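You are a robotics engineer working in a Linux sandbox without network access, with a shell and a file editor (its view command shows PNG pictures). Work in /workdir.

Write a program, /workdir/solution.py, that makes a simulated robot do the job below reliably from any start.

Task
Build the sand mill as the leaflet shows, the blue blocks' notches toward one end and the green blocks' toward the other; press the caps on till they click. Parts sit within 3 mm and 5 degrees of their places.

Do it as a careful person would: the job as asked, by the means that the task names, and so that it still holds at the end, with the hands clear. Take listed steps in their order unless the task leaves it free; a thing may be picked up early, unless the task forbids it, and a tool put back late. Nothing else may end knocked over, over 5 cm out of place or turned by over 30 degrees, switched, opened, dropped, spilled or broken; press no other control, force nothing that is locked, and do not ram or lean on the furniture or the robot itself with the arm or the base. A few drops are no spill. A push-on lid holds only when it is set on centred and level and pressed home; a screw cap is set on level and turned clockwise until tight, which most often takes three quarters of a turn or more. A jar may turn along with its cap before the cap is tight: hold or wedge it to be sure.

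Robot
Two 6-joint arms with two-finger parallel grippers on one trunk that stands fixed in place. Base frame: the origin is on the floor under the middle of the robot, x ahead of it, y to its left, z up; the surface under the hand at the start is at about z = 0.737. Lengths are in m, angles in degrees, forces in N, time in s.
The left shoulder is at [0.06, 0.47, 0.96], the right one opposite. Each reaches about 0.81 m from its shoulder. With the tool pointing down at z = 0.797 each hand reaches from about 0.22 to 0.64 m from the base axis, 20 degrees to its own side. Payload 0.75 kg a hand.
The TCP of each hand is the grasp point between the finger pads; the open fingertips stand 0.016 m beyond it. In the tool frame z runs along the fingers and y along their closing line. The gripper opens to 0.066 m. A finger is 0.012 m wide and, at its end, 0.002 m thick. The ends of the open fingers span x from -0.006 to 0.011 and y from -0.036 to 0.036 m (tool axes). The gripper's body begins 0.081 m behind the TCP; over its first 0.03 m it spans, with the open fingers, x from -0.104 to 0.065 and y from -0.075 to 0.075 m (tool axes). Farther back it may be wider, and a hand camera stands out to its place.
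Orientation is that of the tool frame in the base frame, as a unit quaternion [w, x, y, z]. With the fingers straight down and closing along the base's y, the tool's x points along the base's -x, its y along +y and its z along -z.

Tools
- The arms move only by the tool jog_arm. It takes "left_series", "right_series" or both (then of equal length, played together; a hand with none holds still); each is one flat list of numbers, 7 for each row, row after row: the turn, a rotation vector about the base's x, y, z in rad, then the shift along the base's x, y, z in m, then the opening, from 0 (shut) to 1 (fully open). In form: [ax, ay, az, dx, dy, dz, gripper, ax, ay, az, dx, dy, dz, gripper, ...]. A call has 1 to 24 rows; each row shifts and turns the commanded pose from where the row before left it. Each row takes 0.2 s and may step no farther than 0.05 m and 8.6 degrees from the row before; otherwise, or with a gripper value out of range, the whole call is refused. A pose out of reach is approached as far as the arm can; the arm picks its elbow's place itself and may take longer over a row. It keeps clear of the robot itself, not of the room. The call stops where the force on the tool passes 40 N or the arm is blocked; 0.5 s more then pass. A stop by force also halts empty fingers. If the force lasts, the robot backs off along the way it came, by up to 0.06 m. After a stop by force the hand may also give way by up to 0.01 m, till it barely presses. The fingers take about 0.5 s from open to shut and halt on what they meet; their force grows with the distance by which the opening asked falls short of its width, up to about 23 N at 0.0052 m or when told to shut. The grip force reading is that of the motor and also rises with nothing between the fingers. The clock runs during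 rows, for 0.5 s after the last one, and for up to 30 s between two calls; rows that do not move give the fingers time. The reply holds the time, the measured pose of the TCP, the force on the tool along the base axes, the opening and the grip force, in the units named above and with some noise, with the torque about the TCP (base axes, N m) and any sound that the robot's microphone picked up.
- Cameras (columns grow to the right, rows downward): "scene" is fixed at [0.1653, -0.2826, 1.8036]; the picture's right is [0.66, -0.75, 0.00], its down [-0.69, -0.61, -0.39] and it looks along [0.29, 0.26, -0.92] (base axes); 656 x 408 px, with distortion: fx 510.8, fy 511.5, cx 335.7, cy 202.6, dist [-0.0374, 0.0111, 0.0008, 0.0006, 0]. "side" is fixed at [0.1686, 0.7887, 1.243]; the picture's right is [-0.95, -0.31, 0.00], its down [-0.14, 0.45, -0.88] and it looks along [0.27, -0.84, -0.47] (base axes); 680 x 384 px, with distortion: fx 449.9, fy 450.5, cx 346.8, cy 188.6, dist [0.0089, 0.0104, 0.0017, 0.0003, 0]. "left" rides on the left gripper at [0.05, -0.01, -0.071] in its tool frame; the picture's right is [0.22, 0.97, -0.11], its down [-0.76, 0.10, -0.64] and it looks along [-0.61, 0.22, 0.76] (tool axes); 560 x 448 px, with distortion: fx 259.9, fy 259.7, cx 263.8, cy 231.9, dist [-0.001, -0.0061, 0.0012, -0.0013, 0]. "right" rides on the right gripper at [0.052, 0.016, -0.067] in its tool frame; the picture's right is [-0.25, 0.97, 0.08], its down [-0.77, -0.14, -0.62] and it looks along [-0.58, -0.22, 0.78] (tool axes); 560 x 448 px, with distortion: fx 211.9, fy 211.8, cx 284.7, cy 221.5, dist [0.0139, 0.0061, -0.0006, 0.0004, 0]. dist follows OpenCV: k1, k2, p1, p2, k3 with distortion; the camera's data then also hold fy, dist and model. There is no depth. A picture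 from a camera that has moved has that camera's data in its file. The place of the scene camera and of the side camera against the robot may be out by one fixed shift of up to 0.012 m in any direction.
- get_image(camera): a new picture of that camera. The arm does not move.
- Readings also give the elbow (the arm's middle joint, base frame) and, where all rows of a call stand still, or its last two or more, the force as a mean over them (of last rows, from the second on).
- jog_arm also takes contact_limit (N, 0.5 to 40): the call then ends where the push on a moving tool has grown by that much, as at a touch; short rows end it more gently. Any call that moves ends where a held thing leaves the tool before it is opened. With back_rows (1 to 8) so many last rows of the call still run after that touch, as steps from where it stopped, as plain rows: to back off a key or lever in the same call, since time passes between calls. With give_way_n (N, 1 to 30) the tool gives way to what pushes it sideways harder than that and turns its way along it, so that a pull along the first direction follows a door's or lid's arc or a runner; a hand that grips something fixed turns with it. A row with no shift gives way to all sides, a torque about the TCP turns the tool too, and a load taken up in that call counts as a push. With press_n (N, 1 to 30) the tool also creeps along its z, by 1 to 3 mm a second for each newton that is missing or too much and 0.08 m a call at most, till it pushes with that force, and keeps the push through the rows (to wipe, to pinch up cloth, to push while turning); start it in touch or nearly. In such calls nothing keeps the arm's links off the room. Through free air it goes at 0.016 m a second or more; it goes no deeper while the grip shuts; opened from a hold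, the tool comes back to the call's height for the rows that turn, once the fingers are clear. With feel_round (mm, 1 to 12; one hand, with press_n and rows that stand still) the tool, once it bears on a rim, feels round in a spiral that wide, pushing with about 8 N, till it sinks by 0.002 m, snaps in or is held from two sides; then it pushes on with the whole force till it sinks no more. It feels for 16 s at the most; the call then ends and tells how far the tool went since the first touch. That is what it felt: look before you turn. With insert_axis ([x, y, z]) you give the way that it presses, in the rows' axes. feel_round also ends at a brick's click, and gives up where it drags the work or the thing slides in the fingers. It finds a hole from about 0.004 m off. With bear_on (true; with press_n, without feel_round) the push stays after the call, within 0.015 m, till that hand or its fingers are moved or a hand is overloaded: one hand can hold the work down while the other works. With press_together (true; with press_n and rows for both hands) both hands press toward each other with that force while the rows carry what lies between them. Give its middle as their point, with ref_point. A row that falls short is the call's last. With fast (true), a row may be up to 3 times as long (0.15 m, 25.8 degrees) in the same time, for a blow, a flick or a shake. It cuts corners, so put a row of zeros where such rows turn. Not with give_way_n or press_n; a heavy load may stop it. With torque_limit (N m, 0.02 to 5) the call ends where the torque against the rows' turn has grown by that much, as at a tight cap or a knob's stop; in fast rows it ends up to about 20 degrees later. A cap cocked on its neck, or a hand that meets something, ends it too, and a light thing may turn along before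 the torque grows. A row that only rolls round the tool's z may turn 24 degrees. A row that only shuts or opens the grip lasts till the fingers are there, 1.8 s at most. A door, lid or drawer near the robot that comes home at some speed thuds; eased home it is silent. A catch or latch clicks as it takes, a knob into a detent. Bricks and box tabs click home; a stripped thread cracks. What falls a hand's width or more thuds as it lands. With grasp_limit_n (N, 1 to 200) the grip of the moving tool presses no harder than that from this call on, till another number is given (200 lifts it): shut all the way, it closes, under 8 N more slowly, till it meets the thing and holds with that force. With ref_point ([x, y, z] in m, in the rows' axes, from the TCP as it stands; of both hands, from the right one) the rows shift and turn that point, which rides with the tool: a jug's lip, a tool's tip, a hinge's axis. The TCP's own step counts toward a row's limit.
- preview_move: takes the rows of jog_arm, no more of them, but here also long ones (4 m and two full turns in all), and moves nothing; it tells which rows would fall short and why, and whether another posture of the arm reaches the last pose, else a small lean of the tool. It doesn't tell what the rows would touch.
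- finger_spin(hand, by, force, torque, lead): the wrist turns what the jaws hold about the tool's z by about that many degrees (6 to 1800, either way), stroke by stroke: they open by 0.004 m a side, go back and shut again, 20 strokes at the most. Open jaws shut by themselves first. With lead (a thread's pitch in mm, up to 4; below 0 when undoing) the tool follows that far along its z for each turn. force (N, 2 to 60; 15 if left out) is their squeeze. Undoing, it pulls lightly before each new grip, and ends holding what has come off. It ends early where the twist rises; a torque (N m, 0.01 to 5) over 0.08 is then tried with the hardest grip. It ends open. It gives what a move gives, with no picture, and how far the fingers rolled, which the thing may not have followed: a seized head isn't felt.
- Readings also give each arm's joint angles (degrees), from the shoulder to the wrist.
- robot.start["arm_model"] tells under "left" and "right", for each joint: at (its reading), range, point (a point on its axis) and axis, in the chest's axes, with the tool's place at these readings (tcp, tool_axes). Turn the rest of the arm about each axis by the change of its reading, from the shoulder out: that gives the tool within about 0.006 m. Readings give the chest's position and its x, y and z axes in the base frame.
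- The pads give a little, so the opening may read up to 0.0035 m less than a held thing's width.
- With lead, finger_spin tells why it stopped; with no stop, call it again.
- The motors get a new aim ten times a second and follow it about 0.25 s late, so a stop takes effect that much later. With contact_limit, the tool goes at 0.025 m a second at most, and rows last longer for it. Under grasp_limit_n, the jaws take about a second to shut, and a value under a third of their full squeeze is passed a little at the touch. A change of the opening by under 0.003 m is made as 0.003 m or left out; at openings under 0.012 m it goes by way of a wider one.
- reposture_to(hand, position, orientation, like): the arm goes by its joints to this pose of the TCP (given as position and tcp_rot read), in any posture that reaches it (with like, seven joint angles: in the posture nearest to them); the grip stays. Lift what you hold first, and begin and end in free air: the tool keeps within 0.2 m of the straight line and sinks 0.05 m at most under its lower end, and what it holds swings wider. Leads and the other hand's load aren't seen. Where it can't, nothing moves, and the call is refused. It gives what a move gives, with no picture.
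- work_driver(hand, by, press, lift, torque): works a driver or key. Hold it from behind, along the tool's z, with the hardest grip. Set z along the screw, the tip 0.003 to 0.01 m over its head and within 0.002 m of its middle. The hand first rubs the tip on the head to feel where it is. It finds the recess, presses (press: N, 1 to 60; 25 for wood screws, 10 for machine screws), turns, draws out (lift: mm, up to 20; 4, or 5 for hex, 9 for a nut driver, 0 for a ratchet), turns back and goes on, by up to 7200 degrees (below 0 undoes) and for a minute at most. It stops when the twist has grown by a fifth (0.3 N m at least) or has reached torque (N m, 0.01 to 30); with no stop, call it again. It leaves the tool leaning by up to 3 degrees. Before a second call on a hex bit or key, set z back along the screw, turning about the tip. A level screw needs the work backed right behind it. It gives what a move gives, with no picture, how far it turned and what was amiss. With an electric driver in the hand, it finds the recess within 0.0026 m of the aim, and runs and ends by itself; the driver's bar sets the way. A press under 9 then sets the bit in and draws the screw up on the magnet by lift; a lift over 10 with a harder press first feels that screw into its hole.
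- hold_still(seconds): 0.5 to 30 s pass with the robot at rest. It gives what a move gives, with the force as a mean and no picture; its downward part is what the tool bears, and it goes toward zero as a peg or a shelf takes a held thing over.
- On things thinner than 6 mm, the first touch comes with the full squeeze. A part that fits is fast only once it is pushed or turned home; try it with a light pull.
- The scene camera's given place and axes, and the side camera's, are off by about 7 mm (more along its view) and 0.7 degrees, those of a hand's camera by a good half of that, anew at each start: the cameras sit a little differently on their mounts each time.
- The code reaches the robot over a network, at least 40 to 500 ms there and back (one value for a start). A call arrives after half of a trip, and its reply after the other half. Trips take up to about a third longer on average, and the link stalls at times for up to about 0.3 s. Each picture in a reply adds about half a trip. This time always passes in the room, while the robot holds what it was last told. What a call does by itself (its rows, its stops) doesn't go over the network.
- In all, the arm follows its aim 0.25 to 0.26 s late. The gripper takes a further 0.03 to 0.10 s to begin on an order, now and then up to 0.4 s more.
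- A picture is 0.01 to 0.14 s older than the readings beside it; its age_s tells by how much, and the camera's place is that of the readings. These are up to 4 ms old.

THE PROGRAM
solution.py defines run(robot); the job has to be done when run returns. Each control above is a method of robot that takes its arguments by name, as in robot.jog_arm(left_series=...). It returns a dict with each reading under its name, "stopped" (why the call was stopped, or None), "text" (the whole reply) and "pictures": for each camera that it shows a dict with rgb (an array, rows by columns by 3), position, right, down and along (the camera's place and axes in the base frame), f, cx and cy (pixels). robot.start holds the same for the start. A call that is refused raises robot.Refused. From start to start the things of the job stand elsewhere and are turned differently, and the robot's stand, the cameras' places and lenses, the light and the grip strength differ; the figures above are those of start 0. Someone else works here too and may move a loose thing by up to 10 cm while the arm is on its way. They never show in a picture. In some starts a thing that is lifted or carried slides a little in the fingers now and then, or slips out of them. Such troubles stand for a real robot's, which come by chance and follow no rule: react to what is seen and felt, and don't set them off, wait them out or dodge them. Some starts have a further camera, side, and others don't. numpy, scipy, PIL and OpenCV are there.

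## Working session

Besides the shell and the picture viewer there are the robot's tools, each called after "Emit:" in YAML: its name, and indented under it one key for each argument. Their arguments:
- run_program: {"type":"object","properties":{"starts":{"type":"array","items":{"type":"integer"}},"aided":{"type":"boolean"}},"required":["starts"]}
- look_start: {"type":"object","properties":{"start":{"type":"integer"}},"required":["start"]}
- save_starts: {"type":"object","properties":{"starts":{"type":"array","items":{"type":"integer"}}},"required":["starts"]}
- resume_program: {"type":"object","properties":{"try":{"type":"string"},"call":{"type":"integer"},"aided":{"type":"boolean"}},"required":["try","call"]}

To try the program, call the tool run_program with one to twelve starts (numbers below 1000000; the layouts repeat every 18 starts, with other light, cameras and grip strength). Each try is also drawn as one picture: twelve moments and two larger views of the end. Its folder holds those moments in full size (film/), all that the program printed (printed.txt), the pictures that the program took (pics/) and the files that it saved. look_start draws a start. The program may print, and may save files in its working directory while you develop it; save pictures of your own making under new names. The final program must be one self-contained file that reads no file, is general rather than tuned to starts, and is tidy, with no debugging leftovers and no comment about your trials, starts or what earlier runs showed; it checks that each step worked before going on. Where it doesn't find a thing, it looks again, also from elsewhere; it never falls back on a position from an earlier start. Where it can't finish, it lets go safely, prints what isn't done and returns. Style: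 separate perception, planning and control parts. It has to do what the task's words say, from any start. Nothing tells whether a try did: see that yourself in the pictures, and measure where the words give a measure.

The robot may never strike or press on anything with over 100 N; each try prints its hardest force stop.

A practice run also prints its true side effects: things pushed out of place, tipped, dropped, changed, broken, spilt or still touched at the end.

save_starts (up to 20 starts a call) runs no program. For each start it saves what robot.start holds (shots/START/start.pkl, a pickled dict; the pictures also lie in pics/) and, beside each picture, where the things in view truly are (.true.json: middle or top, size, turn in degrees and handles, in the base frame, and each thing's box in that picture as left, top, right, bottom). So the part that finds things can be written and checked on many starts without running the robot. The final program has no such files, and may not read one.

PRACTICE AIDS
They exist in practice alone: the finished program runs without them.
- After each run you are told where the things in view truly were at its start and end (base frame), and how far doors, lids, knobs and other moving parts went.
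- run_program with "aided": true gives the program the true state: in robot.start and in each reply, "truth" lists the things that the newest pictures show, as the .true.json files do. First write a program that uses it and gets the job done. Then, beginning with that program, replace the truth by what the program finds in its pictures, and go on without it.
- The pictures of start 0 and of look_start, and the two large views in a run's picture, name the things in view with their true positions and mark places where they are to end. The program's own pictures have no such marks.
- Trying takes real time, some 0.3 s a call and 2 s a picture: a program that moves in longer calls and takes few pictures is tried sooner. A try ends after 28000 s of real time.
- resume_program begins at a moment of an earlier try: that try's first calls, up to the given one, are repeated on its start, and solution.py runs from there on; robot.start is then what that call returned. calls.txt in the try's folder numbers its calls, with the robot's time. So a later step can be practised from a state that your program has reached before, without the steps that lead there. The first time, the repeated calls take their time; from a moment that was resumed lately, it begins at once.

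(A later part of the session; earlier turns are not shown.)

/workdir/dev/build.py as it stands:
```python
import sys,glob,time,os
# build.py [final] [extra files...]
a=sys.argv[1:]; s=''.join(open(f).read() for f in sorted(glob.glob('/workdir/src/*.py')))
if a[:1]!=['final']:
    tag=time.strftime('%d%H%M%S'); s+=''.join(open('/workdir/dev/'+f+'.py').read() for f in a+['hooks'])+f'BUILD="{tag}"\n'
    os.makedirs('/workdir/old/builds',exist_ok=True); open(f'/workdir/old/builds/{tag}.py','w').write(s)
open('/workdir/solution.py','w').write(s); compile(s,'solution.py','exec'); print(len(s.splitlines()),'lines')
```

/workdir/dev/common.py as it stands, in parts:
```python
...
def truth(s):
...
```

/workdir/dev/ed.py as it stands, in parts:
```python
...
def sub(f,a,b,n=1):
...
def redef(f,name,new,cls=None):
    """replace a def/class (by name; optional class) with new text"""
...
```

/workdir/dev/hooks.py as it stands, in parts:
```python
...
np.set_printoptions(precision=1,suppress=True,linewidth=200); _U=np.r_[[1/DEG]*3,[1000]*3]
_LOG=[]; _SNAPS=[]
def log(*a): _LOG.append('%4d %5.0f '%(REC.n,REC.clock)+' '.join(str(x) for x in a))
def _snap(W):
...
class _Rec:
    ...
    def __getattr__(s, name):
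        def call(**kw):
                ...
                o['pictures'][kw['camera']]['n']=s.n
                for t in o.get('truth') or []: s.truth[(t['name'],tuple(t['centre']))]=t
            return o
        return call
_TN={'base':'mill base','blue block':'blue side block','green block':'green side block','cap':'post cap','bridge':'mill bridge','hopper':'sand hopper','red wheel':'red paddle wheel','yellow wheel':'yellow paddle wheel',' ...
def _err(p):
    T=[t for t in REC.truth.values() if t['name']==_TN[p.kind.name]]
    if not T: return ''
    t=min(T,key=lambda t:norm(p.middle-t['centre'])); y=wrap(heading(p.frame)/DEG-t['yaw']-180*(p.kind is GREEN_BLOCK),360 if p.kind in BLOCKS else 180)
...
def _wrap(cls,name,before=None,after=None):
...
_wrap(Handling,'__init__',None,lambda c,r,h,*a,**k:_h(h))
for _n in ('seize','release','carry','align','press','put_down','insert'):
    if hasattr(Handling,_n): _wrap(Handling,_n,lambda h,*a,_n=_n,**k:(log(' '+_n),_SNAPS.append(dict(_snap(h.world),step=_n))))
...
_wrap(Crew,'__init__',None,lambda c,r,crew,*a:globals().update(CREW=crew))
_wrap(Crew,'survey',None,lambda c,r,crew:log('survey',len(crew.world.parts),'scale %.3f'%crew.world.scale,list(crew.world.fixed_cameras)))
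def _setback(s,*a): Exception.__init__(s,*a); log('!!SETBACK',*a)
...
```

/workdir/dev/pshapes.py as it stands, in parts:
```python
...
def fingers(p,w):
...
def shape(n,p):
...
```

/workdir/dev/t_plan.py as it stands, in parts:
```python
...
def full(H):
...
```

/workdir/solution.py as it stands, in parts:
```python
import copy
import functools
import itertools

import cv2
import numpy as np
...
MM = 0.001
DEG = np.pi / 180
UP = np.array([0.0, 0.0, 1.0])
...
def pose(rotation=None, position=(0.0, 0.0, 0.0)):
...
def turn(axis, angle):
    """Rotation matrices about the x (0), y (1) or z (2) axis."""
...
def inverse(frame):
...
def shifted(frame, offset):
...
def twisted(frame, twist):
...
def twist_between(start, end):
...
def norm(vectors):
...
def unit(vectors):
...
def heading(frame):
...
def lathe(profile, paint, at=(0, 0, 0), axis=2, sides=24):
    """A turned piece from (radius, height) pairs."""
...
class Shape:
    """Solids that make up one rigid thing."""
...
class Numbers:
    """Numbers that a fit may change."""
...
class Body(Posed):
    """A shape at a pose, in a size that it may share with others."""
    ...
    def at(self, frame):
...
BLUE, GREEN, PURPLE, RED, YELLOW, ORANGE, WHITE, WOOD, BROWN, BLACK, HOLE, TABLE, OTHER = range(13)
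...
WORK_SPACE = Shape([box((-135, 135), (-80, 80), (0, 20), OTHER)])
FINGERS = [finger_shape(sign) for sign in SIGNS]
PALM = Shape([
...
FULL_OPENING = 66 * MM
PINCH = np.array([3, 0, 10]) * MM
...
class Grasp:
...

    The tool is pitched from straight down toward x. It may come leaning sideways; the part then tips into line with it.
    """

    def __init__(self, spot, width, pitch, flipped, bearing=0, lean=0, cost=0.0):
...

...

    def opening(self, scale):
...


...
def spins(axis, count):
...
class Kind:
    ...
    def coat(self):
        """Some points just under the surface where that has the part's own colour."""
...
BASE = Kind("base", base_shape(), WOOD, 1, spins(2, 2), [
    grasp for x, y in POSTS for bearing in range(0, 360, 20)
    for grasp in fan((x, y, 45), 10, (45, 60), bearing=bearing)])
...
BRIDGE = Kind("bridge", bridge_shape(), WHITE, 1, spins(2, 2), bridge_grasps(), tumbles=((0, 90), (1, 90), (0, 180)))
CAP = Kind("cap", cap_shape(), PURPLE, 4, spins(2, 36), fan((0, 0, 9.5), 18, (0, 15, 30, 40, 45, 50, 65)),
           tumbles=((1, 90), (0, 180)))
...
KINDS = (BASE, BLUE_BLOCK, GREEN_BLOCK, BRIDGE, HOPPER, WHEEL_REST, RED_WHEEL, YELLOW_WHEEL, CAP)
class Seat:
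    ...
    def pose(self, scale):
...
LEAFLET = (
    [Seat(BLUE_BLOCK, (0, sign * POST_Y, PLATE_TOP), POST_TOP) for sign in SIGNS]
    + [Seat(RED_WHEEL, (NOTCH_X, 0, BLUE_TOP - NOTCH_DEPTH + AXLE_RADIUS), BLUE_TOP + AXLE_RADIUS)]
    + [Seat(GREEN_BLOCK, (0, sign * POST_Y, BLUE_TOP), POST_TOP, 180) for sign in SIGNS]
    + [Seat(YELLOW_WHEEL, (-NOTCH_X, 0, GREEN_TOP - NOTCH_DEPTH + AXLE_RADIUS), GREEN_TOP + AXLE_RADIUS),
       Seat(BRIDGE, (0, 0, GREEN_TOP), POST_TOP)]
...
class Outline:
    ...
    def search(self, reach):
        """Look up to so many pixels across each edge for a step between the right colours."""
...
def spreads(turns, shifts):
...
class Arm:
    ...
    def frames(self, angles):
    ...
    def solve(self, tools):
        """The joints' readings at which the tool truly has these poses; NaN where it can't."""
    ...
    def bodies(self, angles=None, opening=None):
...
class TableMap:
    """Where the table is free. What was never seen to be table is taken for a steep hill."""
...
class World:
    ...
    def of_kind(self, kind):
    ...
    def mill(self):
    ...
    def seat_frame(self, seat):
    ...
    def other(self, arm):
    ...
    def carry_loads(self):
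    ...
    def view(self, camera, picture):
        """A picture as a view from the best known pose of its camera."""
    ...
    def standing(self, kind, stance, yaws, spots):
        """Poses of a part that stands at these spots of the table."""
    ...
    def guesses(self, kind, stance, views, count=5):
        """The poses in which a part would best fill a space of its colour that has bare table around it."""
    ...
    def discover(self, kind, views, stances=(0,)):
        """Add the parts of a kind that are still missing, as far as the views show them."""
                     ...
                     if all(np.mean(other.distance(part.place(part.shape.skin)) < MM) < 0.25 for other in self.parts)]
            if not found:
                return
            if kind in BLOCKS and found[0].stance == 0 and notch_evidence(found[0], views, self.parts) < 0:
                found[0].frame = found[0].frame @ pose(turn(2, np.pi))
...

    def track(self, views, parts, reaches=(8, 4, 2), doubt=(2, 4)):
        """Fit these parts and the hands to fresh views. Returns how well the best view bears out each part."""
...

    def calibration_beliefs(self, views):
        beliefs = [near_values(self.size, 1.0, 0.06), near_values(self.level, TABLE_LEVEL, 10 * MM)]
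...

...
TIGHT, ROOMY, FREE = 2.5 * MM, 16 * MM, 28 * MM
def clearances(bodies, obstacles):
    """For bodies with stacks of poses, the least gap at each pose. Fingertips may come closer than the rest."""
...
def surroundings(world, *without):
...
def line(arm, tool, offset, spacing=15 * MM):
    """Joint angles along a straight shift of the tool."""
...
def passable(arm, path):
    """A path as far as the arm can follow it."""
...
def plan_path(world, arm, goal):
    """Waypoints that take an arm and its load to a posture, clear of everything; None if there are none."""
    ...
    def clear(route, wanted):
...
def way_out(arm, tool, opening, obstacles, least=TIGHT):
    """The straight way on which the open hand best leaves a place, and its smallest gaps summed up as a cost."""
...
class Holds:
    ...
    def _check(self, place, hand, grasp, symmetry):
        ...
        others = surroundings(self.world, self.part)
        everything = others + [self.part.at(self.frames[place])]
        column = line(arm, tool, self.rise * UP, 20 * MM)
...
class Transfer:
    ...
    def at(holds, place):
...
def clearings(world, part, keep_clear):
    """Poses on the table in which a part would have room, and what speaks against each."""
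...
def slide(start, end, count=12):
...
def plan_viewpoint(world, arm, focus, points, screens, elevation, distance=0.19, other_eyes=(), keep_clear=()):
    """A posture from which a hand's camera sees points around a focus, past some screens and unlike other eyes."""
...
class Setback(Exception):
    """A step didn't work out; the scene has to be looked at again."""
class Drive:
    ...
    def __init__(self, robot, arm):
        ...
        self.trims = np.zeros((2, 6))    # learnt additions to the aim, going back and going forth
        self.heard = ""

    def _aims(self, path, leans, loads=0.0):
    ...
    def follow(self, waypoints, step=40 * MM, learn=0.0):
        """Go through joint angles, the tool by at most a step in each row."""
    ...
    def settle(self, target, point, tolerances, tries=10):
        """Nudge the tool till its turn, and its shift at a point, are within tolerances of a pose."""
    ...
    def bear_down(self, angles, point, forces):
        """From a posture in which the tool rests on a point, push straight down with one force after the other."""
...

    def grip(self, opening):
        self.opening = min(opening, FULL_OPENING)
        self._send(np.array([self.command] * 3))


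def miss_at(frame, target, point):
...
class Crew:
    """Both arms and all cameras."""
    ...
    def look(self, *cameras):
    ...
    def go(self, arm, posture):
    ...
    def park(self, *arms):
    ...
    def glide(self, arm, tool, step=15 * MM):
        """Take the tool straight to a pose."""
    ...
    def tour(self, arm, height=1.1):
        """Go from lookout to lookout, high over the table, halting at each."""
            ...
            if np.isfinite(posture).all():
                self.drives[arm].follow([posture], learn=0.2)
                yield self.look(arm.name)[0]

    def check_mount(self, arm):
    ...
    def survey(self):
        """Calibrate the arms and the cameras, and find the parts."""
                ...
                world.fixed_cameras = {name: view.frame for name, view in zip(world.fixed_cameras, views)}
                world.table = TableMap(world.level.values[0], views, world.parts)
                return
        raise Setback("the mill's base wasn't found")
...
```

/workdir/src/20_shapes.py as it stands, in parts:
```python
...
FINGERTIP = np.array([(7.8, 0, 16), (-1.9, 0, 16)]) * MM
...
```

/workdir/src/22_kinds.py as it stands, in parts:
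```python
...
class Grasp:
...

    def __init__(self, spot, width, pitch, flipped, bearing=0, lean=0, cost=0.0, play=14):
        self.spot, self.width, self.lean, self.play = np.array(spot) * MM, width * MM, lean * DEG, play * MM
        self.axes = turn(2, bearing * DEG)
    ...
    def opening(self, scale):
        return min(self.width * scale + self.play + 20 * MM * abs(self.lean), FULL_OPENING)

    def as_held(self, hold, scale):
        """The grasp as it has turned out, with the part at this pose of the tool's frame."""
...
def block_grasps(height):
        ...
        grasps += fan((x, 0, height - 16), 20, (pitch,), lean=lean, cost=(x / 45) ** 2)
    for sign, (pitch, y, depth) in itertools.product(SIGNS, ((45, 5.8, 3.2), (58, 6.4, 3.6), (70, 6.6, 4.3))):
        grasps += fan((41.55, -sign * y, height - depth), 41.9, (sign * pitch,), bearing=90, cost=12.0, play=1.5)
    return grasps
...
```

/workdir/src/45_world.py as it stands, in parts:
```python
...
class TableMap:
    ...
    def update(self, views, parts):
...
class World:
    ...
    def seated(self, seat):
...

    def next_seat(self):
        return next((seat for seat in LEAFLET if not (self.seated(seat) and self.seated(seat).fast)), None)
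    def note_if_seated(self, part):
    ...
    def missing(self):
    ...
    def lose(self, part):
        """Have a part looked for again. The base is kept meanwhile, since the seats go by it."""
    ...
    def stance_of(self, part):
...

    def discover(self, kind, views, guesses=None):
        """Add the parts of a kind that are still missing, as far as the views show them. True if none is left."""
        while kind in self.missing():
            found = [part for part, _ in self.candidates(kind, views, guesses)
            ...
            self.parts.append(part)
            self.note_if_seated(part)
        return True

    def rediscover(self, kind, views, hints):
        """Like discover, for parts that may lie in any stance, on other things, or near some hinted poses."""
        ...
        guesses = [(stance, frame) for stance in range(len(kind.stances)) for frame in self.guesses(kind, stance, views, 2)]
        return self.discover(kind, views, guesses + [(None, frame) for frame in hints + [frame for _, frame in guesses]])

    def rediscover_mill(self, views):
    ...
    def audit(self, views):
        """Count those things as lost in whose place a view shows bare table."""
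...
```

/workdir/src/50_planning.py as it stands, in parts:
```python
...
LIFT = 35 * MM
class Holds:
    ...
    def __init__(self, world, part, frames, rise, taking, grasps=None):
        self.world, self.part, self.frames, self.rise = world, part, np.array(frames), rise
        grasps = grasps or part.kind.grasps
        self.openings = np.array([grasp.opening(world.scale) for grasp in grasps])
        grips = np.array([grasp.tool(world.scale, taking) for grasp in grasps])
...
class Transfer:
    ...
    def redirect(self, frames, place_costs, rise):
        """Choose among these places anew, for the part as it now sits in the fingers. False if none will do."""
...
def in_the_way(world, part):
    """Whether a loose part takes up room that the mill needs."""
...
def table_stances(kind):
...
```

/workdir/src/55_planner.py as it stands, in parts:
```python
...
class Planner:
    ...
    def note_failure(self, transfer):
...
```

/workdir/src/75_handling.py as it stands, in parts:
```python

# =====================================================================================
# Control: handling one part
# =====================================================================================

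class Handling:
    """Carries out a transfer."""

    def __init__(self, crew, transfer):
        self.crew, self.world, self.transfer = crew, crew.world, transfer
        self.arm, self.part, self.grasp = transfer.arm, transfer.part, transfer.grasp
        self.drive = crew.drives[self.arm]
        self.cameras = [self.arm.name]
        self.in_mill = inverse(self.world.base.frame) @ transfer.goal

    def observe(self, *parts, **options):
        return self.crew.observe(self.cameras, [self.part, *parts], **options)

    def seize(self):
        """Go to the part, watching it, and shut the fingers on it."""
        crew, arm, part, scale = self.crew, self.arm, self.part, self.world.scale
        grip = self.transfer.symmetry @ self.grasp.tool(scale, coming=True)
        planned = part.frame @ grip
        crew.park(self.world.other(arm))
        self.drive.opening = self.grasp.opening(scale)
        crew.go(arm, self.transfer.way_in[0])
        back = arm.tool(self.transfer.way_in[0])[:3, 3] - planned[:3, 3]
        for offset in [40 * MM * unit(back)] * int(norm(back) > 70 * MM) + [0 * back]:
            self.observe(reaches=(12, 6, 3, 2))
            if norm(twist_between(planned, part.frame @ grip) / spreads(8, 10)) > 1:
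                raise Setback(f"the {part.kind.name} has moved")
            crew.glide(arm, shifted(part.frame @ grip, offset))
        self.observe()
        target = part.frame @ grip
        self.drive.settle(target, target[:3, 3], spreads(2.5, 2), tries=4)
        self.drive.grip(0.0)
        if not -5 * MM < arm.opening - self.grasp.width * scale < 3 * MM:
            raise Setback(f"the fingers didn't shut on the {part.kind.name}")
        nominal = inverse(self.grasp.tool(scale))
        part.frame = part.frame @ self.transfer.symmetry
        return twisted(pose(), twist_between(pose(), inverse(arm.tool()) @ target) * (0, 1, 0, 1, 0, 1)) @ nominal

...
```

```bash
cd /workdir && cat > /tmp/e.py <<'E'
import sys; sys.path.insert(0,'dev')
from ed import *
sub('22','((45, 5.8, 3.2), (58, 6.4, 3.6), (70, 6.6, 4.3))','((32, 2, 2.5), (45, 2, 2.5), (58, 3, 3), (70, 4, 3.5))')
sub('22','cost=12.0, play=1.5)','cost=12.0, snug=True)')
sub('22','''cost=0.0, play=14):
        self.spot, self.width, self.lean, self.play = np.array(spot) * MM, width * MM, lean * DEG, play * MM''','''cost=0.0, snug=False):
        self.spot, self.width, self.lean, self.snug = np.array(spot) * MM, width * MM, lean * DEG, snug''')
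sub('22','self.play + 20 * MM * abs(self.lean), FULL','(6 if self.snug else 14 + 20 * abs(self.lean)) * MM, FULL')
sub('22','''the part then tips into line with it.
''','''the part then tips into line with it.
    In a snug grasp a finger goes into a notch.
''')
sub('50','''        grasps = grasps or part.kind.grasps
''','''        self.grasps = grasps = grasps or part.kind.grasps
''')
sub('50','everything = others + [self.part.at(self.frames[place])]','everything = others if self.grasps[grasp].snug else others + [self.part.at(self.frames[place])]')
# ---- control
sub('60','''        self.heard = ""
''','''        self.gripped = None              # the opening at which the fingers met what they hold
        self.clicks = 0
''')
redef('60','_send','''
    def _send(self, aims):
        for first in range(0, len(aims), 24):
            poses = np.concatenate([[self.command], aims[first:first + 24]])
            rows = np.column_stack([twist_between(poses[:-1], poses[1:]).round(7),
                                    np.full(len(poses) - 1, self.opening / FULL_OPENING)])
            try:
                reply = self.robot.jog_arm(**{self.arm.name + "_series": rows.ravel().tolist()})
            except self.robot.Refused as refusal:
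                self.command = None
                raise Setback(f"a move was refused: {refusal}") from refusal
            read = self.arm.read(reply)
            trouble = reply["stopped"] or ("out of reach" if "out of reach" in reply["text"] else "")
            self.command = read if trouble else poses[-1]
            self.clicks += bool(re.search(r"heard.*(snap|click)", reply["text"]))
            if self.gripped is not None and ("left the tool" in trouble or self.arm.opening < self.gripped / 2 - 0.3 * MM):
                self.gripped, trouble = None, "the part slipped out of the fingers"
            if trouble:
                raise Setback(f"{self.arm.name} arm: {trouble}")
''')
sub('10','import itertools\n','import itertools\nimport re\n')
redef('60','grip','''
    def grip(self, opening):
        self.opening, self.gripped = opening, None
        self._send(np.array([self.command] * 3))
''')
sub('70','''                world.table = TableMap(world.level.values[0], views, world.parts)
''','''                world.table = TableMap(world.level.values[0])
                world.table.update(views, world.parts)
                world.last_seen = dict.fromkeys(world.missing())
''')
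sub('70','''                self.drives[arm].follow([posture], learn=0.2)
                yield self.look(arm.name)[0]
''','''                path = plan_path(self.world, arm, posture) if self.world.table else [posture]
                if path:
                    self.drives[arm].follow(path, learn=0.2)
                    yield self.look(arm.name)[0]
''')
redef('70','observe','''
    def observe(self, cameras, parts, landmarks=(), **options):
        """Bring the poses of some parts up to date; all of them but the landmarks have to be in sight."""
        views = self.look(*cameras)
        matches = self.world.track(views, [*parts, *landmarks], **options)
        for part in parts:
            if matches[part] < 0.3:
                raise Setback(f"the {part.kind.name} isn't where it was")
        return views

    def inspect(self, spot, radius, distance, count):
        """So many views of the surroundings of a spot, from different sides."""
        world, views = self.world, []
        points = spot + radius * spins(2, 8)[:, :3, 0]
        for arm in sorted(world.arms, key=lambda arm: norm(arm.shoulder[:3, 3] - spot)):
            while len(views) < count:
                posture = plan_viewpoint(world, arm, spot, points, world.parts + world.other(arm).bodies(), 58, distance,
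                                         [view.frame[:3, 3] for view in views], [Body(ROOM, pose(None, spot), Numbers(radius))])
                if posture is None or plan_path(world, arm, posture) is None:
                    break
                self.go(arm, posture)
                views += self.look(arm.name)
            self.park(arm)
        return views

    def find(self, kind):
        """Look for what is missing of a kind: where it was last, where its colour shows, and all over the table."""
        world = self.world
        hints = [frame for frame in [world.last_seen.pop(kind, None)] if frame is not None]
        radius = norm(kind.shape.high - kind.shape.low) / 3
        self.park(*world.arms)
        views = self.look(*world.fixed_cameras)
        for frame in hints:
            views += self.inspect(frame[:3, 3], 60 * MM, 0.26, 1)
        if kind is world.next_seat().kind:
            hints.append(world.seat_frame(world.next_seat()))
        for height in (1.1, 1.06, 1.14):
            for spot in world.likely_spots(kind, views) + [frame[:3, 3] for frame in hints]:
                near = self.inspect(spot, radius, 0.14 + 1.5 * radius, 2)
                if world.rediscover(kind, views + near, hints):
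                    world.table.update(views + near, world.parts)
                    return
            views = self.look(*world.fixed_cameras)
            for arm in world.arms:
                views += self.tour(arm, height)
                self.park(arm)

    def refresh(self):
        """See whether things are still where they were, and look for those that aren't."""
        world = self.world
        world.audit(self.look(*world.fixed_cameras))
        needed = world.next_seat().kind
        if needed in world.missing() and all(part.seat and part.fast for part in world.of_kind(needed)):
            world.last_seen.setdefault(needed)
        for kind in KINDS:
            if kind in world.last_seen:
                self.find(kind)
        for arm in world.arms:
            arm.slack = np.zeros(6)
''')
sub('20','FINGERS = [','ROOM = Shape([lathe([(50, -35), (50, 35)], OTHER)])\nFINGERS = [')
sub('70','Numbers(radius))','Numbers(radius / ROOM.high[0]))')
sub('45','''    def rediscover(self, kind, views, hints):''','''    def likely_spots(self, kind, views):
        """The middles of the likeliest places of a missing part."""
        spots = []
        for count, stance in itertools.product((1, 2), range(len(kind.stances))):
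            for frame in self.guesses(kind, stance, views, count):
                middle = Body(kind.shape, frame, self.size).middle
                if all(norm(middle - spot) > 50 * MM for spot in spots):
                    spots.append(middle)
        return spots[:3]

    def rediscover(self, kind, views, hints):''')
sub('45','''        return self.discover(kind, views, guesses + [(None, frame) for frame in hints + [frame for _, frame in guesses]])
''','''        known = len(self.parts)
        self.discover(kind, views, guesses + [(None, frame) for frame in hints + [frame for _, frame in guesses]], 1)
        return len(self.parts) > known
''')
sub('45','''    def discover(self, kind, views, guesses=None):
        """Add the parts of a kind that are still missing, as far as the views show them. True if none is left."""
        while kind in self.missing():''','''    def discover(self, kind, views, guesses=None, most=4):
        """Add the parts of a kind that are still missing, as far as the views show them."""
        for _ in range(min(most, kind.count - len(self.of_kind(kind)))):''')
sub('45','''            if not found:
                return False
            part = found[0]''','''            if not found:
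                return
            part = found[0]''')
sub('45','''            self.note_if_seated(part)
        return True
''','''            self.note_if_seated(part)
''')
sub('70','''                    world.table.update(views + near, world.parts)
                    return
''','''                    world.table.update(views + near, world.parts)
                    return True
''')
sub('70','''                self.park(arm)

    def refresh''','''                self.park(arm)
        return False

    def refresh''')
sub('70','''            if kind in world.last_seen:
                self.find(kind)
''','''            while kind in world.last_seen:
                if self.find(kind) and kind in world.missing():
                    world.last_seen[kind] = None
''')
sub('70','Look for what is missing of a kind:','Look for a missing part:')
open('src/75_handling.py','w').write('''

# =====================================================================================
# Control: handling one part
# =====================================================================================

WIDE = (20, 10, 5, 3, 2)    # reaches for a fit to something that may have shifted


class Handling:
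    """Carries out a transfer."""

    def __init__(self, crew, transfer):
        self.crew, self.world, self.transfer = crew, crew.world, transfer
        self.arm, self.part, self.grasp = transfer.arm, transfer.part, transfer.grasp
        self.drive = crew.drives[self.arm]
        self.cameras = [self.arm.name]

    def run(self):
        try:
            if self.part.kind is BASE:
                self.drag()
            elif self.part.seat:
                self.push_home()
            else:
                self.take()
                self.insert() if self.transfer.seat else self.put_down()
        except Setback:
            self.back_out()
            raise

    def back_out(self):
        """Set down what is still held; else draw the hand clear and have the part looked for."""
        for way_of_letting_go in (self.set_aside, self.lay_down):
            if self.arm.load and self.drive.gripped is not None:
                with contextlib.suppress(Setback):
                    return way_of_letting_go()
        if not self.part.seat:
            self.world.lose(self.part)
        self.release()

    def observe(self, **options):
        return self.crew.observe(self.cameras, [self.part], **options)

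    def check_surroundings(self, views):
        self.world.audit(views)
        if self.world.last_seen:
            raise Setback(f"the {next(iter(self.world.last_seen)).name} has been moved")

    def seize(self):
        """Go to the part, watching it, and shut the fingers on it. Returns its pose in the tool's frame."""
        crew, arm, part, scale = self.crew, self.arm, self.part, self.world.scale
        grip = self.transfer.symmetry @ self.grasp.tool(scale, coming=True)
        planned = part.frame @ grip
        crew.park(self.world.other(arm))
        self.drive.opening = self.grasp.opening(scale)
        crew.go(arm, self.transfer.way_in[0])
        back = arm.tool(self.transfer.way_in[0])[:3, 3] - planned[:3, 3]
        for offset in [40] * int(norm(back) > 70 * MM) + [18] * self.grasp.snug + [0]:
            self.check_surroundings(self.observe(reaches=(12, 6, 3, 2)))
            if norm(twist_between(planned, part.frame @ grip) / spreads(8, 10)) > 1:
                raise Setback(f"the {part.kind.name} has been moved")
            target = shifted(part.frame @ grip, offset * MM * unit(back))
            crew.glide(arm, target)
            if self.grasp.snug:
                self.drive.settle(target, target[:3, 3], spreads(2, 1), tries=5)
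        self.observe()
        target = part.frame @ grip
        self.drive.settle(target, target[:3, 3], spreads(2.5, 2), tries=4)
        self.drive.grip(0.0)
        if not -5 * MM < arm.opening - self.grasp.width * scale < 3 * MM:
            raise Setback(f"the fingers didn't shut on the {part.kind.name}")
        self.drive.gripped = arm.opening
        in_plane = twist_between(pose(), inverse(arm.tool()) @ target) * (0, 1, 0, 1, 0, 1)
        return twisted(pose(), in_plane) @ inverse(self.grasp.tool(scale))

    def take(self):
        self.arm.hold = self.seize()
        self.arm.load = self.part
        self.crew.glide(self.arm, shifted(self.arm.tool(), self.transfer.lift * UP), 12 * MM)

    def check_hold(self):
        """See how the part sits in the fingers. If it has slid, make sure that it can still go to its place."""
        arm, transfer = self.arm, self.transfer
        if not self.world.find_hold(arm, self.crew.look(*self.cameras)):
            raise Setback(f"the {self.part.kind.name} isn't seen in the fingers")
        if norm(twist_between(self.grasp.tool(self.world.scale), inverse(arm.hold)) / spreads(5, 4)) > 1:
            place = self.world.seat_frame(transfer.seat) if transfer.seat else transfer.place
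            if not transfer.redirect([place], 0.0, transfer.rise):
                raise Setback(f"the {self.part.kind.name} has slid too far in the fingers")
            self.grasp = self.grasp.as_held(arm.hold, self.world.scale)

    def release(self):
        """Open the fingers and draw the hand clear."""
        arm, world = self.arm, self.world
        world.carry_loads()
        arm.load = None
        self.drive.grip(self.grasp.opening(world.scale))
        obstacles = surroundings(world, self.grasp.snug and self.part) + world.other(arm).bodies()
        gap = clearances(arm.bodies(arm.angles[None]), obstacles)[0]
        way, _ = way_out(arm, arm.tool(), arm.opening, obstacles, min(gap, TIGHT) - 3 * MM)
        if way is None:
            way = passable(arm, line(arm, arm.tool(), -50 * MM * arm.tool()[:3, 2]))
        if len(way) > 1:
            self.drive.follow(way[1:], 16 * MM)

    def drag(self):
        hold = self.seize()
        path = self.arm.solve(slide(self.part.frame, self.transfer.goal) @ inverse(hold))
        self.drive.follow(passable(self.arm, path), 8 * MM)
        reached = self.arm.tool() @ hold
        self.part.frame = self.world.standing(BASE, 0, heading(reached), reached[:3, 3])
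        self.world.track(self.crew.look(self.arm.name, *self.world.fixed_cameras), [self.part], (25, 15, 8, 4, 2), (15, 15))
        self.release()
        self.observe()

    def goal_at(self, height):
        return shifted(self.transfer.goal, height * UP)

    def tool_at(self, height):
        """The tool's pose that holds the part so far above its goal."""
        return self.goal_at(height) @ inverse(self.arm.hold)

    def height(self):
        """How far above its goal the part is, at the end that has farthest to go."""
        corners = self.part.shape.outline * self.world.scale
        return (carry(self.arm.tool() @ self.arm.hold, corners) - carry(self.transfer.goal, corners))[:, 2].max()

    def carry_over(self):
        posture = self.arm.solve(self.tool_at(self.transfer.rise))
        if not np.isfinite(posture).all():
            raise Setback(f"the place of the {self.part.kind.name} is out of reach")
        self.crew.go(self.arm, posture)

    def put_down(self):
        self.check_hold()
        self.carry_over()
        self.check_hold()
        self.crew.glide(self.arm, self.tool_at(8 * MM), 12 * MM)
        self.crew.glide(self.arm, self.tool_at(-2 * MM), 5 * MM)
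        self.release()
        self.part.frame = self.transfer.place
        self.part.stance = self.world.stance_of(self.part)
        self.observe(reaches=WIDE)

    def set_aside(self):
        """Lift the part clear of the mill, and put it on the table instead."""
        arm, transfer = self.arm, self.transfer
        if transfer.seat and in_the_way(self.world, self.part):
            self.crew.glide(arm, shifted(arm.tool(), (transfer.rise - self.height()) * UP), 10 * MM)
        transfer.seat, self.cameras = None, [arm.name]
        self.crew.park(self.world.other(arm))
        for stance in table_stances(self.part.kind):
            if transfer.redirect(*clearings(self.world, self.part, stance), LIFT):
                return self.put_down()
        raise Setback(f"no place for the {self.part.kind.name}")

    def lay_down(self):
        """Lower the part as it hangs till it rests on something, and let go."""
        arm = self.arm
        while self.part.at(arm.tool() @ arm.hold).place(self.part.shape.corners)[:, 2].min() > self.world.table.level:
            target = shifted(arm.tool(), -8 * MM * UP)
            self.crew.glide(arm, target, 5 * MM)
            if arm.tool()[2, 3] - target[2, 3] > 5 * MM:
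                break
        self.release()
        self.world.lose(self.part)

    def post_observer(self):
        """Bring the other hand's camera to where it sees the part meet the mill."""
        world, arm, seat = self.world, self.arm, self.transfer.seat
        entry = self.goal_at(seat.travel * world.scale)
        hover = arm.solve(self.tool_at(seat.travel * world.scale + 5 * MM))
        column = line(arm, self.tool_at(0.0), self.transfer.rise * UP, 50 * MM)
        retreat = line(arm, self.tool_at(0.0), -0.1 * self.tool_at(0.0)[:3, 2], 50 * MM)
        swept = [body for angles in np.vstack([column, retreat]) if np.isfinite(angles).all() for body in arm.bodies(angles)]
        points = self.part.at(entry).place(self.part.kind.coat[:40])
        observer = world.other(arm)
        posture = plan_viewpoint(world, observer, entry[:3, 3], points, arm.bodies(hover), 20,
                                 other_eyes=[(arm.tool(hover) @ arm.mount)[:3, 3]], keep_clear=swept)
        if posture is None or plan_path(world, observer, posture) is None:
            self.cameras += list(world.fixed_cameras)
        else:
            self.crew.drives[observer].opening = FULL_OPENING
            self.crew.go(observer, posture)
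            self.cameras.append(observer.name)

    def observe_at_mill(self, **options):
        """Measure the part against the mill; for a cap, against its post's tip above all."""
        world, seat = self.world, self.transfer.seat
        landmarks = [world.base] + [part for part in world.of_kind(BRIDGE) if part.seat]
        focus = self.goal_at(seat.travel * world.scale)[:3, 3] if seat.kind is CAP else None
        return self.observe(landmarks=landmarks, focus=focus, **options)

    def align(self, height, aside):
        """Hold the part square over its seat."""
        half_span = norm(self.part.shape.high - self.part.shape.low) / 2
        across = 0.6 if self.part.kind is CAP else 1.0
        tolerances = spreads(min(1.25 * MM / half_span / DEG, 3.0), np.array([across, across, 2.5]))
        for _ in range(4):
            self.drive.settle(shifted(self.tool_at(height), aside), self.goal_at(height)[:3, 3], tolerances, tries=6)
            self.observe_at_mill()
            goal = shifted(self.goal_at(height), aside)
            if norm(twist_between(self.arm.tool() @ self.arm.hold, goal) / tolerances) < 1.3:
                return

    def lower(self, aside):
        """Go down till the part is at its seat (True) or something holds it up."""
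        aim = max(self.height() - 12 * MM, 0.0)
        self.crew.glide(self.arm, shifted(self.tool_at(aim), aside), 4 * MM)
        self.observe_at_mill()
        while self.height() < aim + (4.5 if aim else 3.5) * MM:
            if not aim:
                return True
            aim = max(aim - 20 * MM, 0.0)
            self.crew.glide(self.arm, self.tool_at(aim), 9 * MM)
        self.observe_at_mill()
        return self.height() < 3.5 * MM

    def press(self, clicks):
        """Bear down harder and harder till the cap has clicked, and ease off."""
        angles, point, force = self.arm.angles, self.part.middle, 0
        while self.drive.clicks == clicks and force < 36:
            force += 6
            self.drive.bear_down(angles, point, force - np.array([4, 2, 0, 0]))
        self.part.fast = self.drive.clicks > clicks
        self.drive.bear_down(self.arm.angles, point, np.linspace(force, 0, 4))

    def insert(self):
        world, part, clicks = self.world, self.part, self.drive.clicks
        self.check_hold()
        self.carry_over()
        self.post_observer()
        self.check_hold()
        world.audit(self.observe_at_mill(reaches=WIDE))
        if BASE in world.last_seen:
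            raise Setback("the mill has been moved")
        hover = self.transfer.seat.travel * world.scale + 4 * MM
        for attempt in range(10):
            aside = turn(2, 137.5 * DEG * attempt)[:, 0] * 0.6 * MM * np.sqrt(max(attempt - 1, 0))
            self.crew.glide(self.arm, shifted(self.tool_at(hover), aside), 10 * MM)
            self.align(hover, aside)
            if self.lower(aside):
                break
            hover = min(self.height(), self.transfer.seat.travel * world.scale) + 4 * MM
        else:
            raise Setback(f"the {part.kind.name} doesn't go on")
        if not part.fast:
            self.press(clicks)
        self.release()
        part.stance = None
        self.observe_at_mill()
        world.note_if_seated(part)
        if not part.seat:
            raise Setback(f"the {part.kind.name} doesn't sit right")

    def push_home(self):
        """Press a cap that is already on its post with the shut fingertips."""
        tool = self.grasp.tool(self.world.scale)
        tips = carry(tool, FINGERTIP)
        tip = tips[tips[:, 2] < tips[:, 2].min() + MM].mean(0)
        self.arm.hold = inverse(shifted(tool, self.part.shape.high * self.world.scale * UP - tip))
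        self.crew.park(self.world.other(self.arm))
        self.drive.opening = 0.0
        self.carry_over()
        self.post_observer()
        self.observe_at_mill(reaches=WIDE)
        self.crew.glide(self.arm, self.tool_at(6 * MM), 10 * MM)
        self.align(6 * MM, np.zeros(3))
        clicks = self.drive.clicks
        self.crew.glide(self.arm, self.tool_at(0.0), 4 * MM)
        self.press(clicks)
        self.crew.glide(self.arm, self.tool_at(self.transfer.rise))
        if not self.part.fast:
            raise Setback("the cap doesn't click")
''')
open('src/80_job.py','w').write('''

# =====================================================================================
# The job
# =====================================================================================

MOST_TRANSFERS, MOST_SETBACKS_IN_A_ROW = 70, 10


def build(crew):
    """Fill the seats in the leaflet's order."""
    world, planner, setbacks = crew.world, Planner(crew.world), 0
    for _ in range(MOST_TRANSFERS):
        transfer = None
        try:
            crew.refresh()
            if seat := world.next_seat():
                transfer = planner.next_transfer(seat)
                if transfer is None:
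                    raise Setback(f"no way to fit the {seat.kind.name}")
                Handling(crew, transfer).run()
                setbacks = 0 if transfer.seat else setbacks
        except Setback as setback:
            print("Setback:", setback)
            setbacks += 1
            if transfer:
                planner.note_failure(transfer)
        if world.next_seat() is None or setbacks == MOST_SETBACKS_IN_A_ROW:
            return


def run(robot):
    crew = Crew(robot)
    try:
        crew.survey()
        build(crew)
        crew.park(*crew.world.arms)
    except Setback as setback:
        print("Stopped:", setback)
    undone = [seat.kind.name for seat in crew.world.open_seats()]
    print("Not fitted: " + ", ".join(undone) if undone else "The sand mill is built.")
''')
sub('10','import copy\n','import contextlib\nimport copy\n')
redef('45','next_seat','''
    def open_seats(self):
        return [seat for seat in LEAFLET if not (self.seated(seat) and self.seated(seat).fast)]

    def next_seat(self):
        return next(iter(self.open_seats()), None)
''')
sub('45','''    def calibration_beliefs(self, views):''','''    def find_hold(self, arm, views):
        """Fit the part in a hand, which may have swung about the pinch. False if the views don't show it."""
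        before, results = (arm.hold, arm.slack), []
        for angle in (0, -12, 12, -25, 25, -40, 40, -60, 60, -80, 80):
            arm.hold, arm.slack = pose(turn(1, angle * DEG), PINCH) @ shifted(before[0], -PINCH), before[1]
            self.carry_loads()
            results.append((self.track(views, [arm.load], (20, 10, 5, 3, 2))[arm.load], (arm.hold, arm.slack)))
            if results[-1][0] > 0.62:
                break
        match, found = max(results, key=lambda result: result[0] + 0.12 * (result is results[0]))
        arm.hold, arm.slack = found if match > 0.3 else before
        self.carry_loads()
        return match > 0.3

    def calibration_beliefs(self, views):''')
sub('dev/hooks.py',"('seize','release','carry','align','press','put_down','insert')","('seize','release','carry_over','align','press','put_down','insert','back_out','set_aside','lay_down','push_home')")
sub('dev/hooks.py',"_wrap(Crew,'survey'","""def _find_before(crew,kind): log('FIND',kind.name); _SNAPS.append(dict(_snap(crew.world),step='find'))
_wrap(Crew,'find',_find_before,lambda c,r,crew,kind:log(' found',r,*([crew.world.parts[-1].stance,'seated' if crew.world.parts[-1].seat else '',crew.world.parts[-1].middle*1000,_err(crew.world.parts[-1])] if r else []),'TRUE',[(t['centre'],t['yaw'],t['tilt']) for t in ALLTRUTH.get(_TN[kind.name],[])]))
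_wrap(World,'rediscover',lambda W,kind,views,hints:_SNAPS.append(dict(_snap(W),step='rediscover',kind=KINDS.index(kind),hints=list(hints),old=[(v.name,v.n,v.frame,[b.frame for b in v.robot]) for v in views])))
_wrap(Crew,'survey'""")
sub('dev/hooks.py',"_LOG=[];","ALLTRUTH={}; _LOG=[];")
sub('dev/hooks.py',"                for t in o.get('truth') or []: s.truth[(t['name'],tuple(t['centre']))]=t\n","""                for t in o.get('truth') or []: s.truth[(t['name'],tuple(t['centre']))]=t
                for n in {t['name'] for t in s.truth.values()}: ALLTRUTH[n]=[t for t in s.truth.values() if t['name']==n]
""")
sub('dev/hooks.py',"    T=[t for t in REC.truth.values() if t['name']==_TN[p.kind.name]]\n","    T=ALLTRUTH.get(_TN[p.kind.name])\n")
E
python3 /tmp/e.py; python3 dev/build.py; python3 -m pyflakes solution.py 2>&1 | head
```

```text
2465 lines
python3.13: No module named pyflakes
```

```bash
cd /workdir && cat > /tmp/e.py <<'E'
import sys; sys.path.insert(0,'dev')
from ed import *
sub('75','''        self.part.fast = self.drive.clicks > clicks
''','''        if self.drive.clicks > clicks:
            self.arm.load, self.part.seat, self.part.fast = None, self.transfer.seat, True
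''')
sub('75','''        part.stance = None
        self.observe_at_mill()
        world.note_if_seated(part)
        if not part.seat:
''','''        if not part.seat:
            part.stance = None
            self.observe_at_mill()
            world.note_if_seated(part)
        if not part.seat:
''')
E
python3 /tmp/e.py; python3 dev/build.py
```

```text
2467 lines
```

Emit:
run_program:
  starts: [15,3,8,4]
  aided: true

```text
start 15: the program ran to its end; ended at 788 s after 535 calls; force stops 0; side effects: none; picture: runs/017_start15/film.png
truly, at the start (base frame, m): mill base middle [0.362, -0.082, 0.83], turned -97.0 degrees; blue side block middle [0.371, 0.187, 0.766], turned -84.0 degrees; blue side block middle [0.542, 0.064, 0.766], turned 33.0 degrees; green side block middle [0.456, 0.17, 0.778], turned -50.0 degrees; green side block middle [0.459, -0.131, 0.778], turned 88.0 degrees; red paddle wheel middle [0.3, -0.288, 0.79], turned 84.0 degrees; yellow paddle wheel middle [0.291, -0.376, 0.79], turned 84.0 degrees; mill bridge middle [0.436, -0.341, 0.759], turned -39.0 degrees; sand hopper middle [0.39, -0.533, 0.768], turned 81.0 degrees; post cap middle [0.22, 0.07, 0.751], turned -101.0 degrees; post cap middle [0.223, 0.303, 0.751], turned 161.0 degrees; post cap middle [0.464, -0.002, 0.751], turned 17.0 degrees; post cap middle [0.567, 0.186, 0.751], turned -32.0 degrees; wheel rest middle [0.296, -0.329, 0.769], turned -96.0 degrees
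truly, at the end (base frame, m): mill base middle [0.361, -0.081, 0.83], turned -96.0 degrees; blue side block middle [0.394, -0.085, 0.781], turned 84.0 degrees; blue side block middle [0.328, -0.078, 0.781], turned 84.0 degrees; green side block middle [0.329, -0.078, 0.841], turned 84.0 degrees; green side block middle [0.395, -0.085, 0.841], turned 84.0 degrees; red paddle wheel middle [0.362, -0.067, 0.797], turned 84.0 degrees; yellow paddle wheel middle [0.36, -0.096, 0.87], turned 84.0 degrees; mill bridge middle [0.361, -0.082, 0.894], turned 84.0 degrees; sand hopper middle [0.361, -0.081, 0.929], turned 84.0 degrees; post cap middle [0.39, -0.127, 0.919], turned 161.0 degrees; post cap middle [0.333, -0.036, 0.919], turned -129.0 degrees; post cap middle [0.324, -0.12, 0.919], turned 11.0 degrees; post cap middle [0.399, -0.043, 0.919], turned -137.0 degrees; wheel rest middle [0.296, -0.33, 0.769], turned -96.0 degrees
truly, parts that move: sand pail handle turns from 93 (shut) to -93 (open) degrees: 93 at the start, 93 to 93 on the way, 93 at the end
Setback: the bridge isn't where it was
The sand mill is built.
cpu 66 pics 233 calls 535 setbacks 1

start 3: the program ran to its end; ended at 1103 s after 549 calls; force stops 0; side effects: none; picture: runs/017_start3/film.png
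truly, at the start (base frame, m): mill base middle [0.394, -0.065, 0.84], turned 97.0 degrees; blue side block middle [0.309, 0.228, 0.77], turned -57.0 degrees; blue side block middle [0.393, 0.169, 0.77], turned 86.0 degrees; green side block middle [0.437, 0.218, 0.783], turned -86.0 degrees; green side block middle [0.53, 0.075, 0.783], turned -86.0 degrees; red paddle wheel middle [0.335, -0.259, 0.796], turned 95.0 degrees; yellow paddle wheel middle [0.344, -0.356, 0.796], turned 95.0 degrees; mill bridge middle [0.559, -0.313, 0.761], turned 9.0 degrees; sand hopper middle [0.563, -0.52, 0.772], turned 113.0 degrees; post cap middle [0.34, 0.495, 0.753], turned 133.0 degrees; post cap middle [0.495, 0.286, 0.753], turned 97.0 degrees; post cap middle [0.318, 0.096, 0.753], turned -173.0 degrees; post cap middle [0.556, 0.155, 0.753], turned 151.0 degrees; wheel rest middle [0.339, -0.305, 0.773], turned -85.0 degrees; tennis ball middle [0.784, 0.441, 0.778], turned -59.0 degrees
truly, at the end (base frame, m): mill base middle [0.393, -0.064, 0.84], turned 96.0 degrees; blue side block middle [0.43, -0.059, 0.786], turned 96.0 degrees; blue side block middle [0.356, -0.067, 0.786], turned 96.0 degrees; green side block middle [0.429, -0.06, 0.852], turned 96.0 degrees; green side block middle [0.357, -0.067, 0.852], turned 96.0 degrees; red paddle wheel middle [0.391, -0.047, 0.804], turned -84.0 degrees; yellow paddle wheel middle [0.394, -0.08, 0.883], turned -83.0 degrees; mill bridge middle [0.393, -0.063, 0.909], turned -84.0 degrees; sand hopper middle [0.394, -0.063, 0.948], turned 97.0 degrees; post cap middle [0.424, -0.013, 0.937], turned -39.0 degrees; post cap middle [0.434, -0.106, 0.937], turned -127.0 degrees; post cap middle [0.351, -0.021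, 0.937], turned 110.0 degrees; wheel rest middle [0.339, -0.305, 0.773], turned -85.0 degrees
truly, parts that move: sand pail handle turns from 93 (shut) to -93 (open) degrees: 93 at the start, 93 to 93 on the way, 93 at the end
Setback: the cap isn't where it was
The sand mill is built.
cpu 70 pics 234 calls 549 setbacks 1

start 8: the program ran to its end; ended at 684 s after 385 calls; force stops 0; side effects: none; picture: runs/017_start8/film.png
truly, at the start (base frame, m): mill base middle [0.448, -0.061, 0.839], turned 5.0 degrees; blue side block middle [0.346, 0.109, 0.77], turned -97.0 degrees; blue side block middle [0.567, 0.085, 0.77], turned -99.0 degrees; green side block middle [0.524, 0.25, 0.783], turned 81.0 degrees; green side block middle [0.277, 0.249, 0.783], turned 71.0 degrees; red paddle wheel middle [0.335, -0.236, 0.796], turned 90.0 degrees; yellow paddle wheel middle [0.336, -0.33, 0.796], turned 90.0 degrees; mill bridge middle [0.628, -0.31, 0.762], turned -86.0 degrees; sand hopper middle [0.425, -0.481, 0.772], turned 96.0 degrees; post cap middle [0.629, 0.147, 0.754], turned 37.0 degrees; post cap middle [0.627, 0.285, 0.754], turned 42.0 degrees; post cap middle [0.587, 0.19, 0.754], turned -100.0 degrees; post cap middle [0.466, 0.415, 0.754], turned -4.0 degrees; wheel rest middle [0.336, -0.28, 0.773], turned -90.0 degrees; leaflet middle [0.762, 0.009, 0.886], turned -97.0 degrees
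truly, at the end (base frame, m): mill base middle [0.354, -0.055, 0.839], turned -10.0 degrees; blue side block middle [0.348, -0.09, 0.786], turned -10.0 degrees; blue side block middle [0.36, -0.02, 0.786], turned -10.0 degrees; green side block middle [0.361, -0.02, 0.85], turned -10.0 degrees; green side block middle [0.349, -0.09, 0.85], turned -10.0 degrees; red paddle wheel middle [0.37, -0.058, 0.804], turned 170.0 degrees; yellow paddle wheel middle [0.339, -0.052, 0.88], turned -10.0 degrees; mill bridge middle [0.354, -0.055, 0.906], turned -10.0 degrees; sand hopper middle [0.425, -0.481, 0.772], turned 96.0 degrees; post cap middle [0.629, 0.147, 0.754], turned 37.0 degrees; post cap middle [0.627, 0.285, 0.754], turned 42.0 degrees; post cap middle [0.587, 0.19, 0.754], turned -100.0 degrees; post cap middle [0.304, -0.082, 0.933], turned -103.0 degrees; wheel rest middle [0.336, -0.281, 0.773], turned -89.0 degrees; sand pail handle middle [0.678, -0.521, 0.88], turned to 93.0 degrees (shut 93.0, open -93.0)
truly, parts that move: sand pail handle turns from 93 (shut) to -93 (open) degrees: 93 at the start, 93 to 93 on the way, 93 at the end
REFUSED jog_arm row 5 steps farther than a row can; nothing moved
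st_between
    relative = end[..., :3, :3] @ np.swapaxes(start[..., :3, :3], -1, -2)
               ~~~^^^^^^^^^^^^^
IndexError: too many indices for array: array is 1-dimensional, but 2 were indexed

cpu 56 pics 168 calls 384 setbacks 1

start 4: the program ran to its end; ended at 405 s after 253 calls; force stops 0; side effects: none; picture: runs/017_start4/film.png
truly, at the start (base frame, m): mill base middle [0.508, -0.058, 0.834], turned -52.0 degrees; blue side block middle [0.619, 0.274, 0.769], turned 157.0 degrees; blue side block middle [0.351, 0.128, 0.769], turned -86.0 degrees; green side block middle [0.458, 0.167, 0.781], turned 83.0 degrees; green side block middle [0.619, 0.174, 0.781], turned -88.0 degrees; red paddle wheel middle [0.452, -0.244, 0.793], turned 89.0 degrees; yellow paddle wheel middle [0.449, -0.333, 0.793], turned 89.0 degrees; mill bridge middle [0.628, -0.306, 0.762], turned 103.0 degrees; sand hopper middle [0.565, -0.479, 0.771], turned -30.0 degrees; post cap middle [0.481, 0.321, 0.754], turned -44.0 degrees; post cap middle [0.56, 0.343, 0.754], turned -119.0 degrees; post cap middle [0.763, 0.303, 0.754], turned -21.0 degrees; post cap middle [0.356, 0.415, 0.754], turned 117.0 degrees; wheel rest middle [0.45, -0.286, 0.772], turned -91.0 degrees
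truly, at the end (base frame, m): mill base middle [0.394, -0.057, 0.834], turned -82.0 degrees; blue side block middle [0.426, -0.052, 0.784], turned 98.0 degrees; blue side block middle [0.401, 0.105, 0.754], turned -102.0 degrees; green side block middle [0.375, 0.334, 0.781], turned -141.0 degrees; green side block middle [0.619, 0.174, 0.781], turned -88.0 degrees; red paddle wheel middle [0.452, -0.244, 0.793], turned 89.0 degrees; yellow paddle wheel middle [0.449, -0.333, 0.793], turned 89.0 degrees; mill bridge middle [0.628, -0.306, 0.762], turned 103.0 degrees; sand hopper middle [0.565, -0.479, 0.771], turned -30.0 degrees; post cap middle [0.481, 0.321, 0.754], turned -44.0 degrees; post cap middle [0.56, 0.343, 0.754], turned -119.0 degrees; post cap middle [0.763, 0.303, 0.754], turned -21.0 degrees; post cap middle [0.356, 0.415, 0.754], turned 117.0 degrees; wheel rest middle [0.45, -0.286, 0.772], turned -91.0 degrees
Setback: left arm: the part slipped out of the fingers
Setback: no way to fit the blue block
Setback: no way to fit the blue block
Setback: no way to fit the blue block
Setback: no way to fit the blue block
Setback: no way to fit the blue block
Setback: no way to fit the blue block
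Setback: no way to fit the blue block
Setback: no way to fit the blue block
Setback: no way to fit the blue block
Not fitted: blue block, red wheel, green block, green block, yellow wheel, bridge, cap, cap, cap, cap, hopper
cpu 90 pics 115 calls 253 setbacks 10
```

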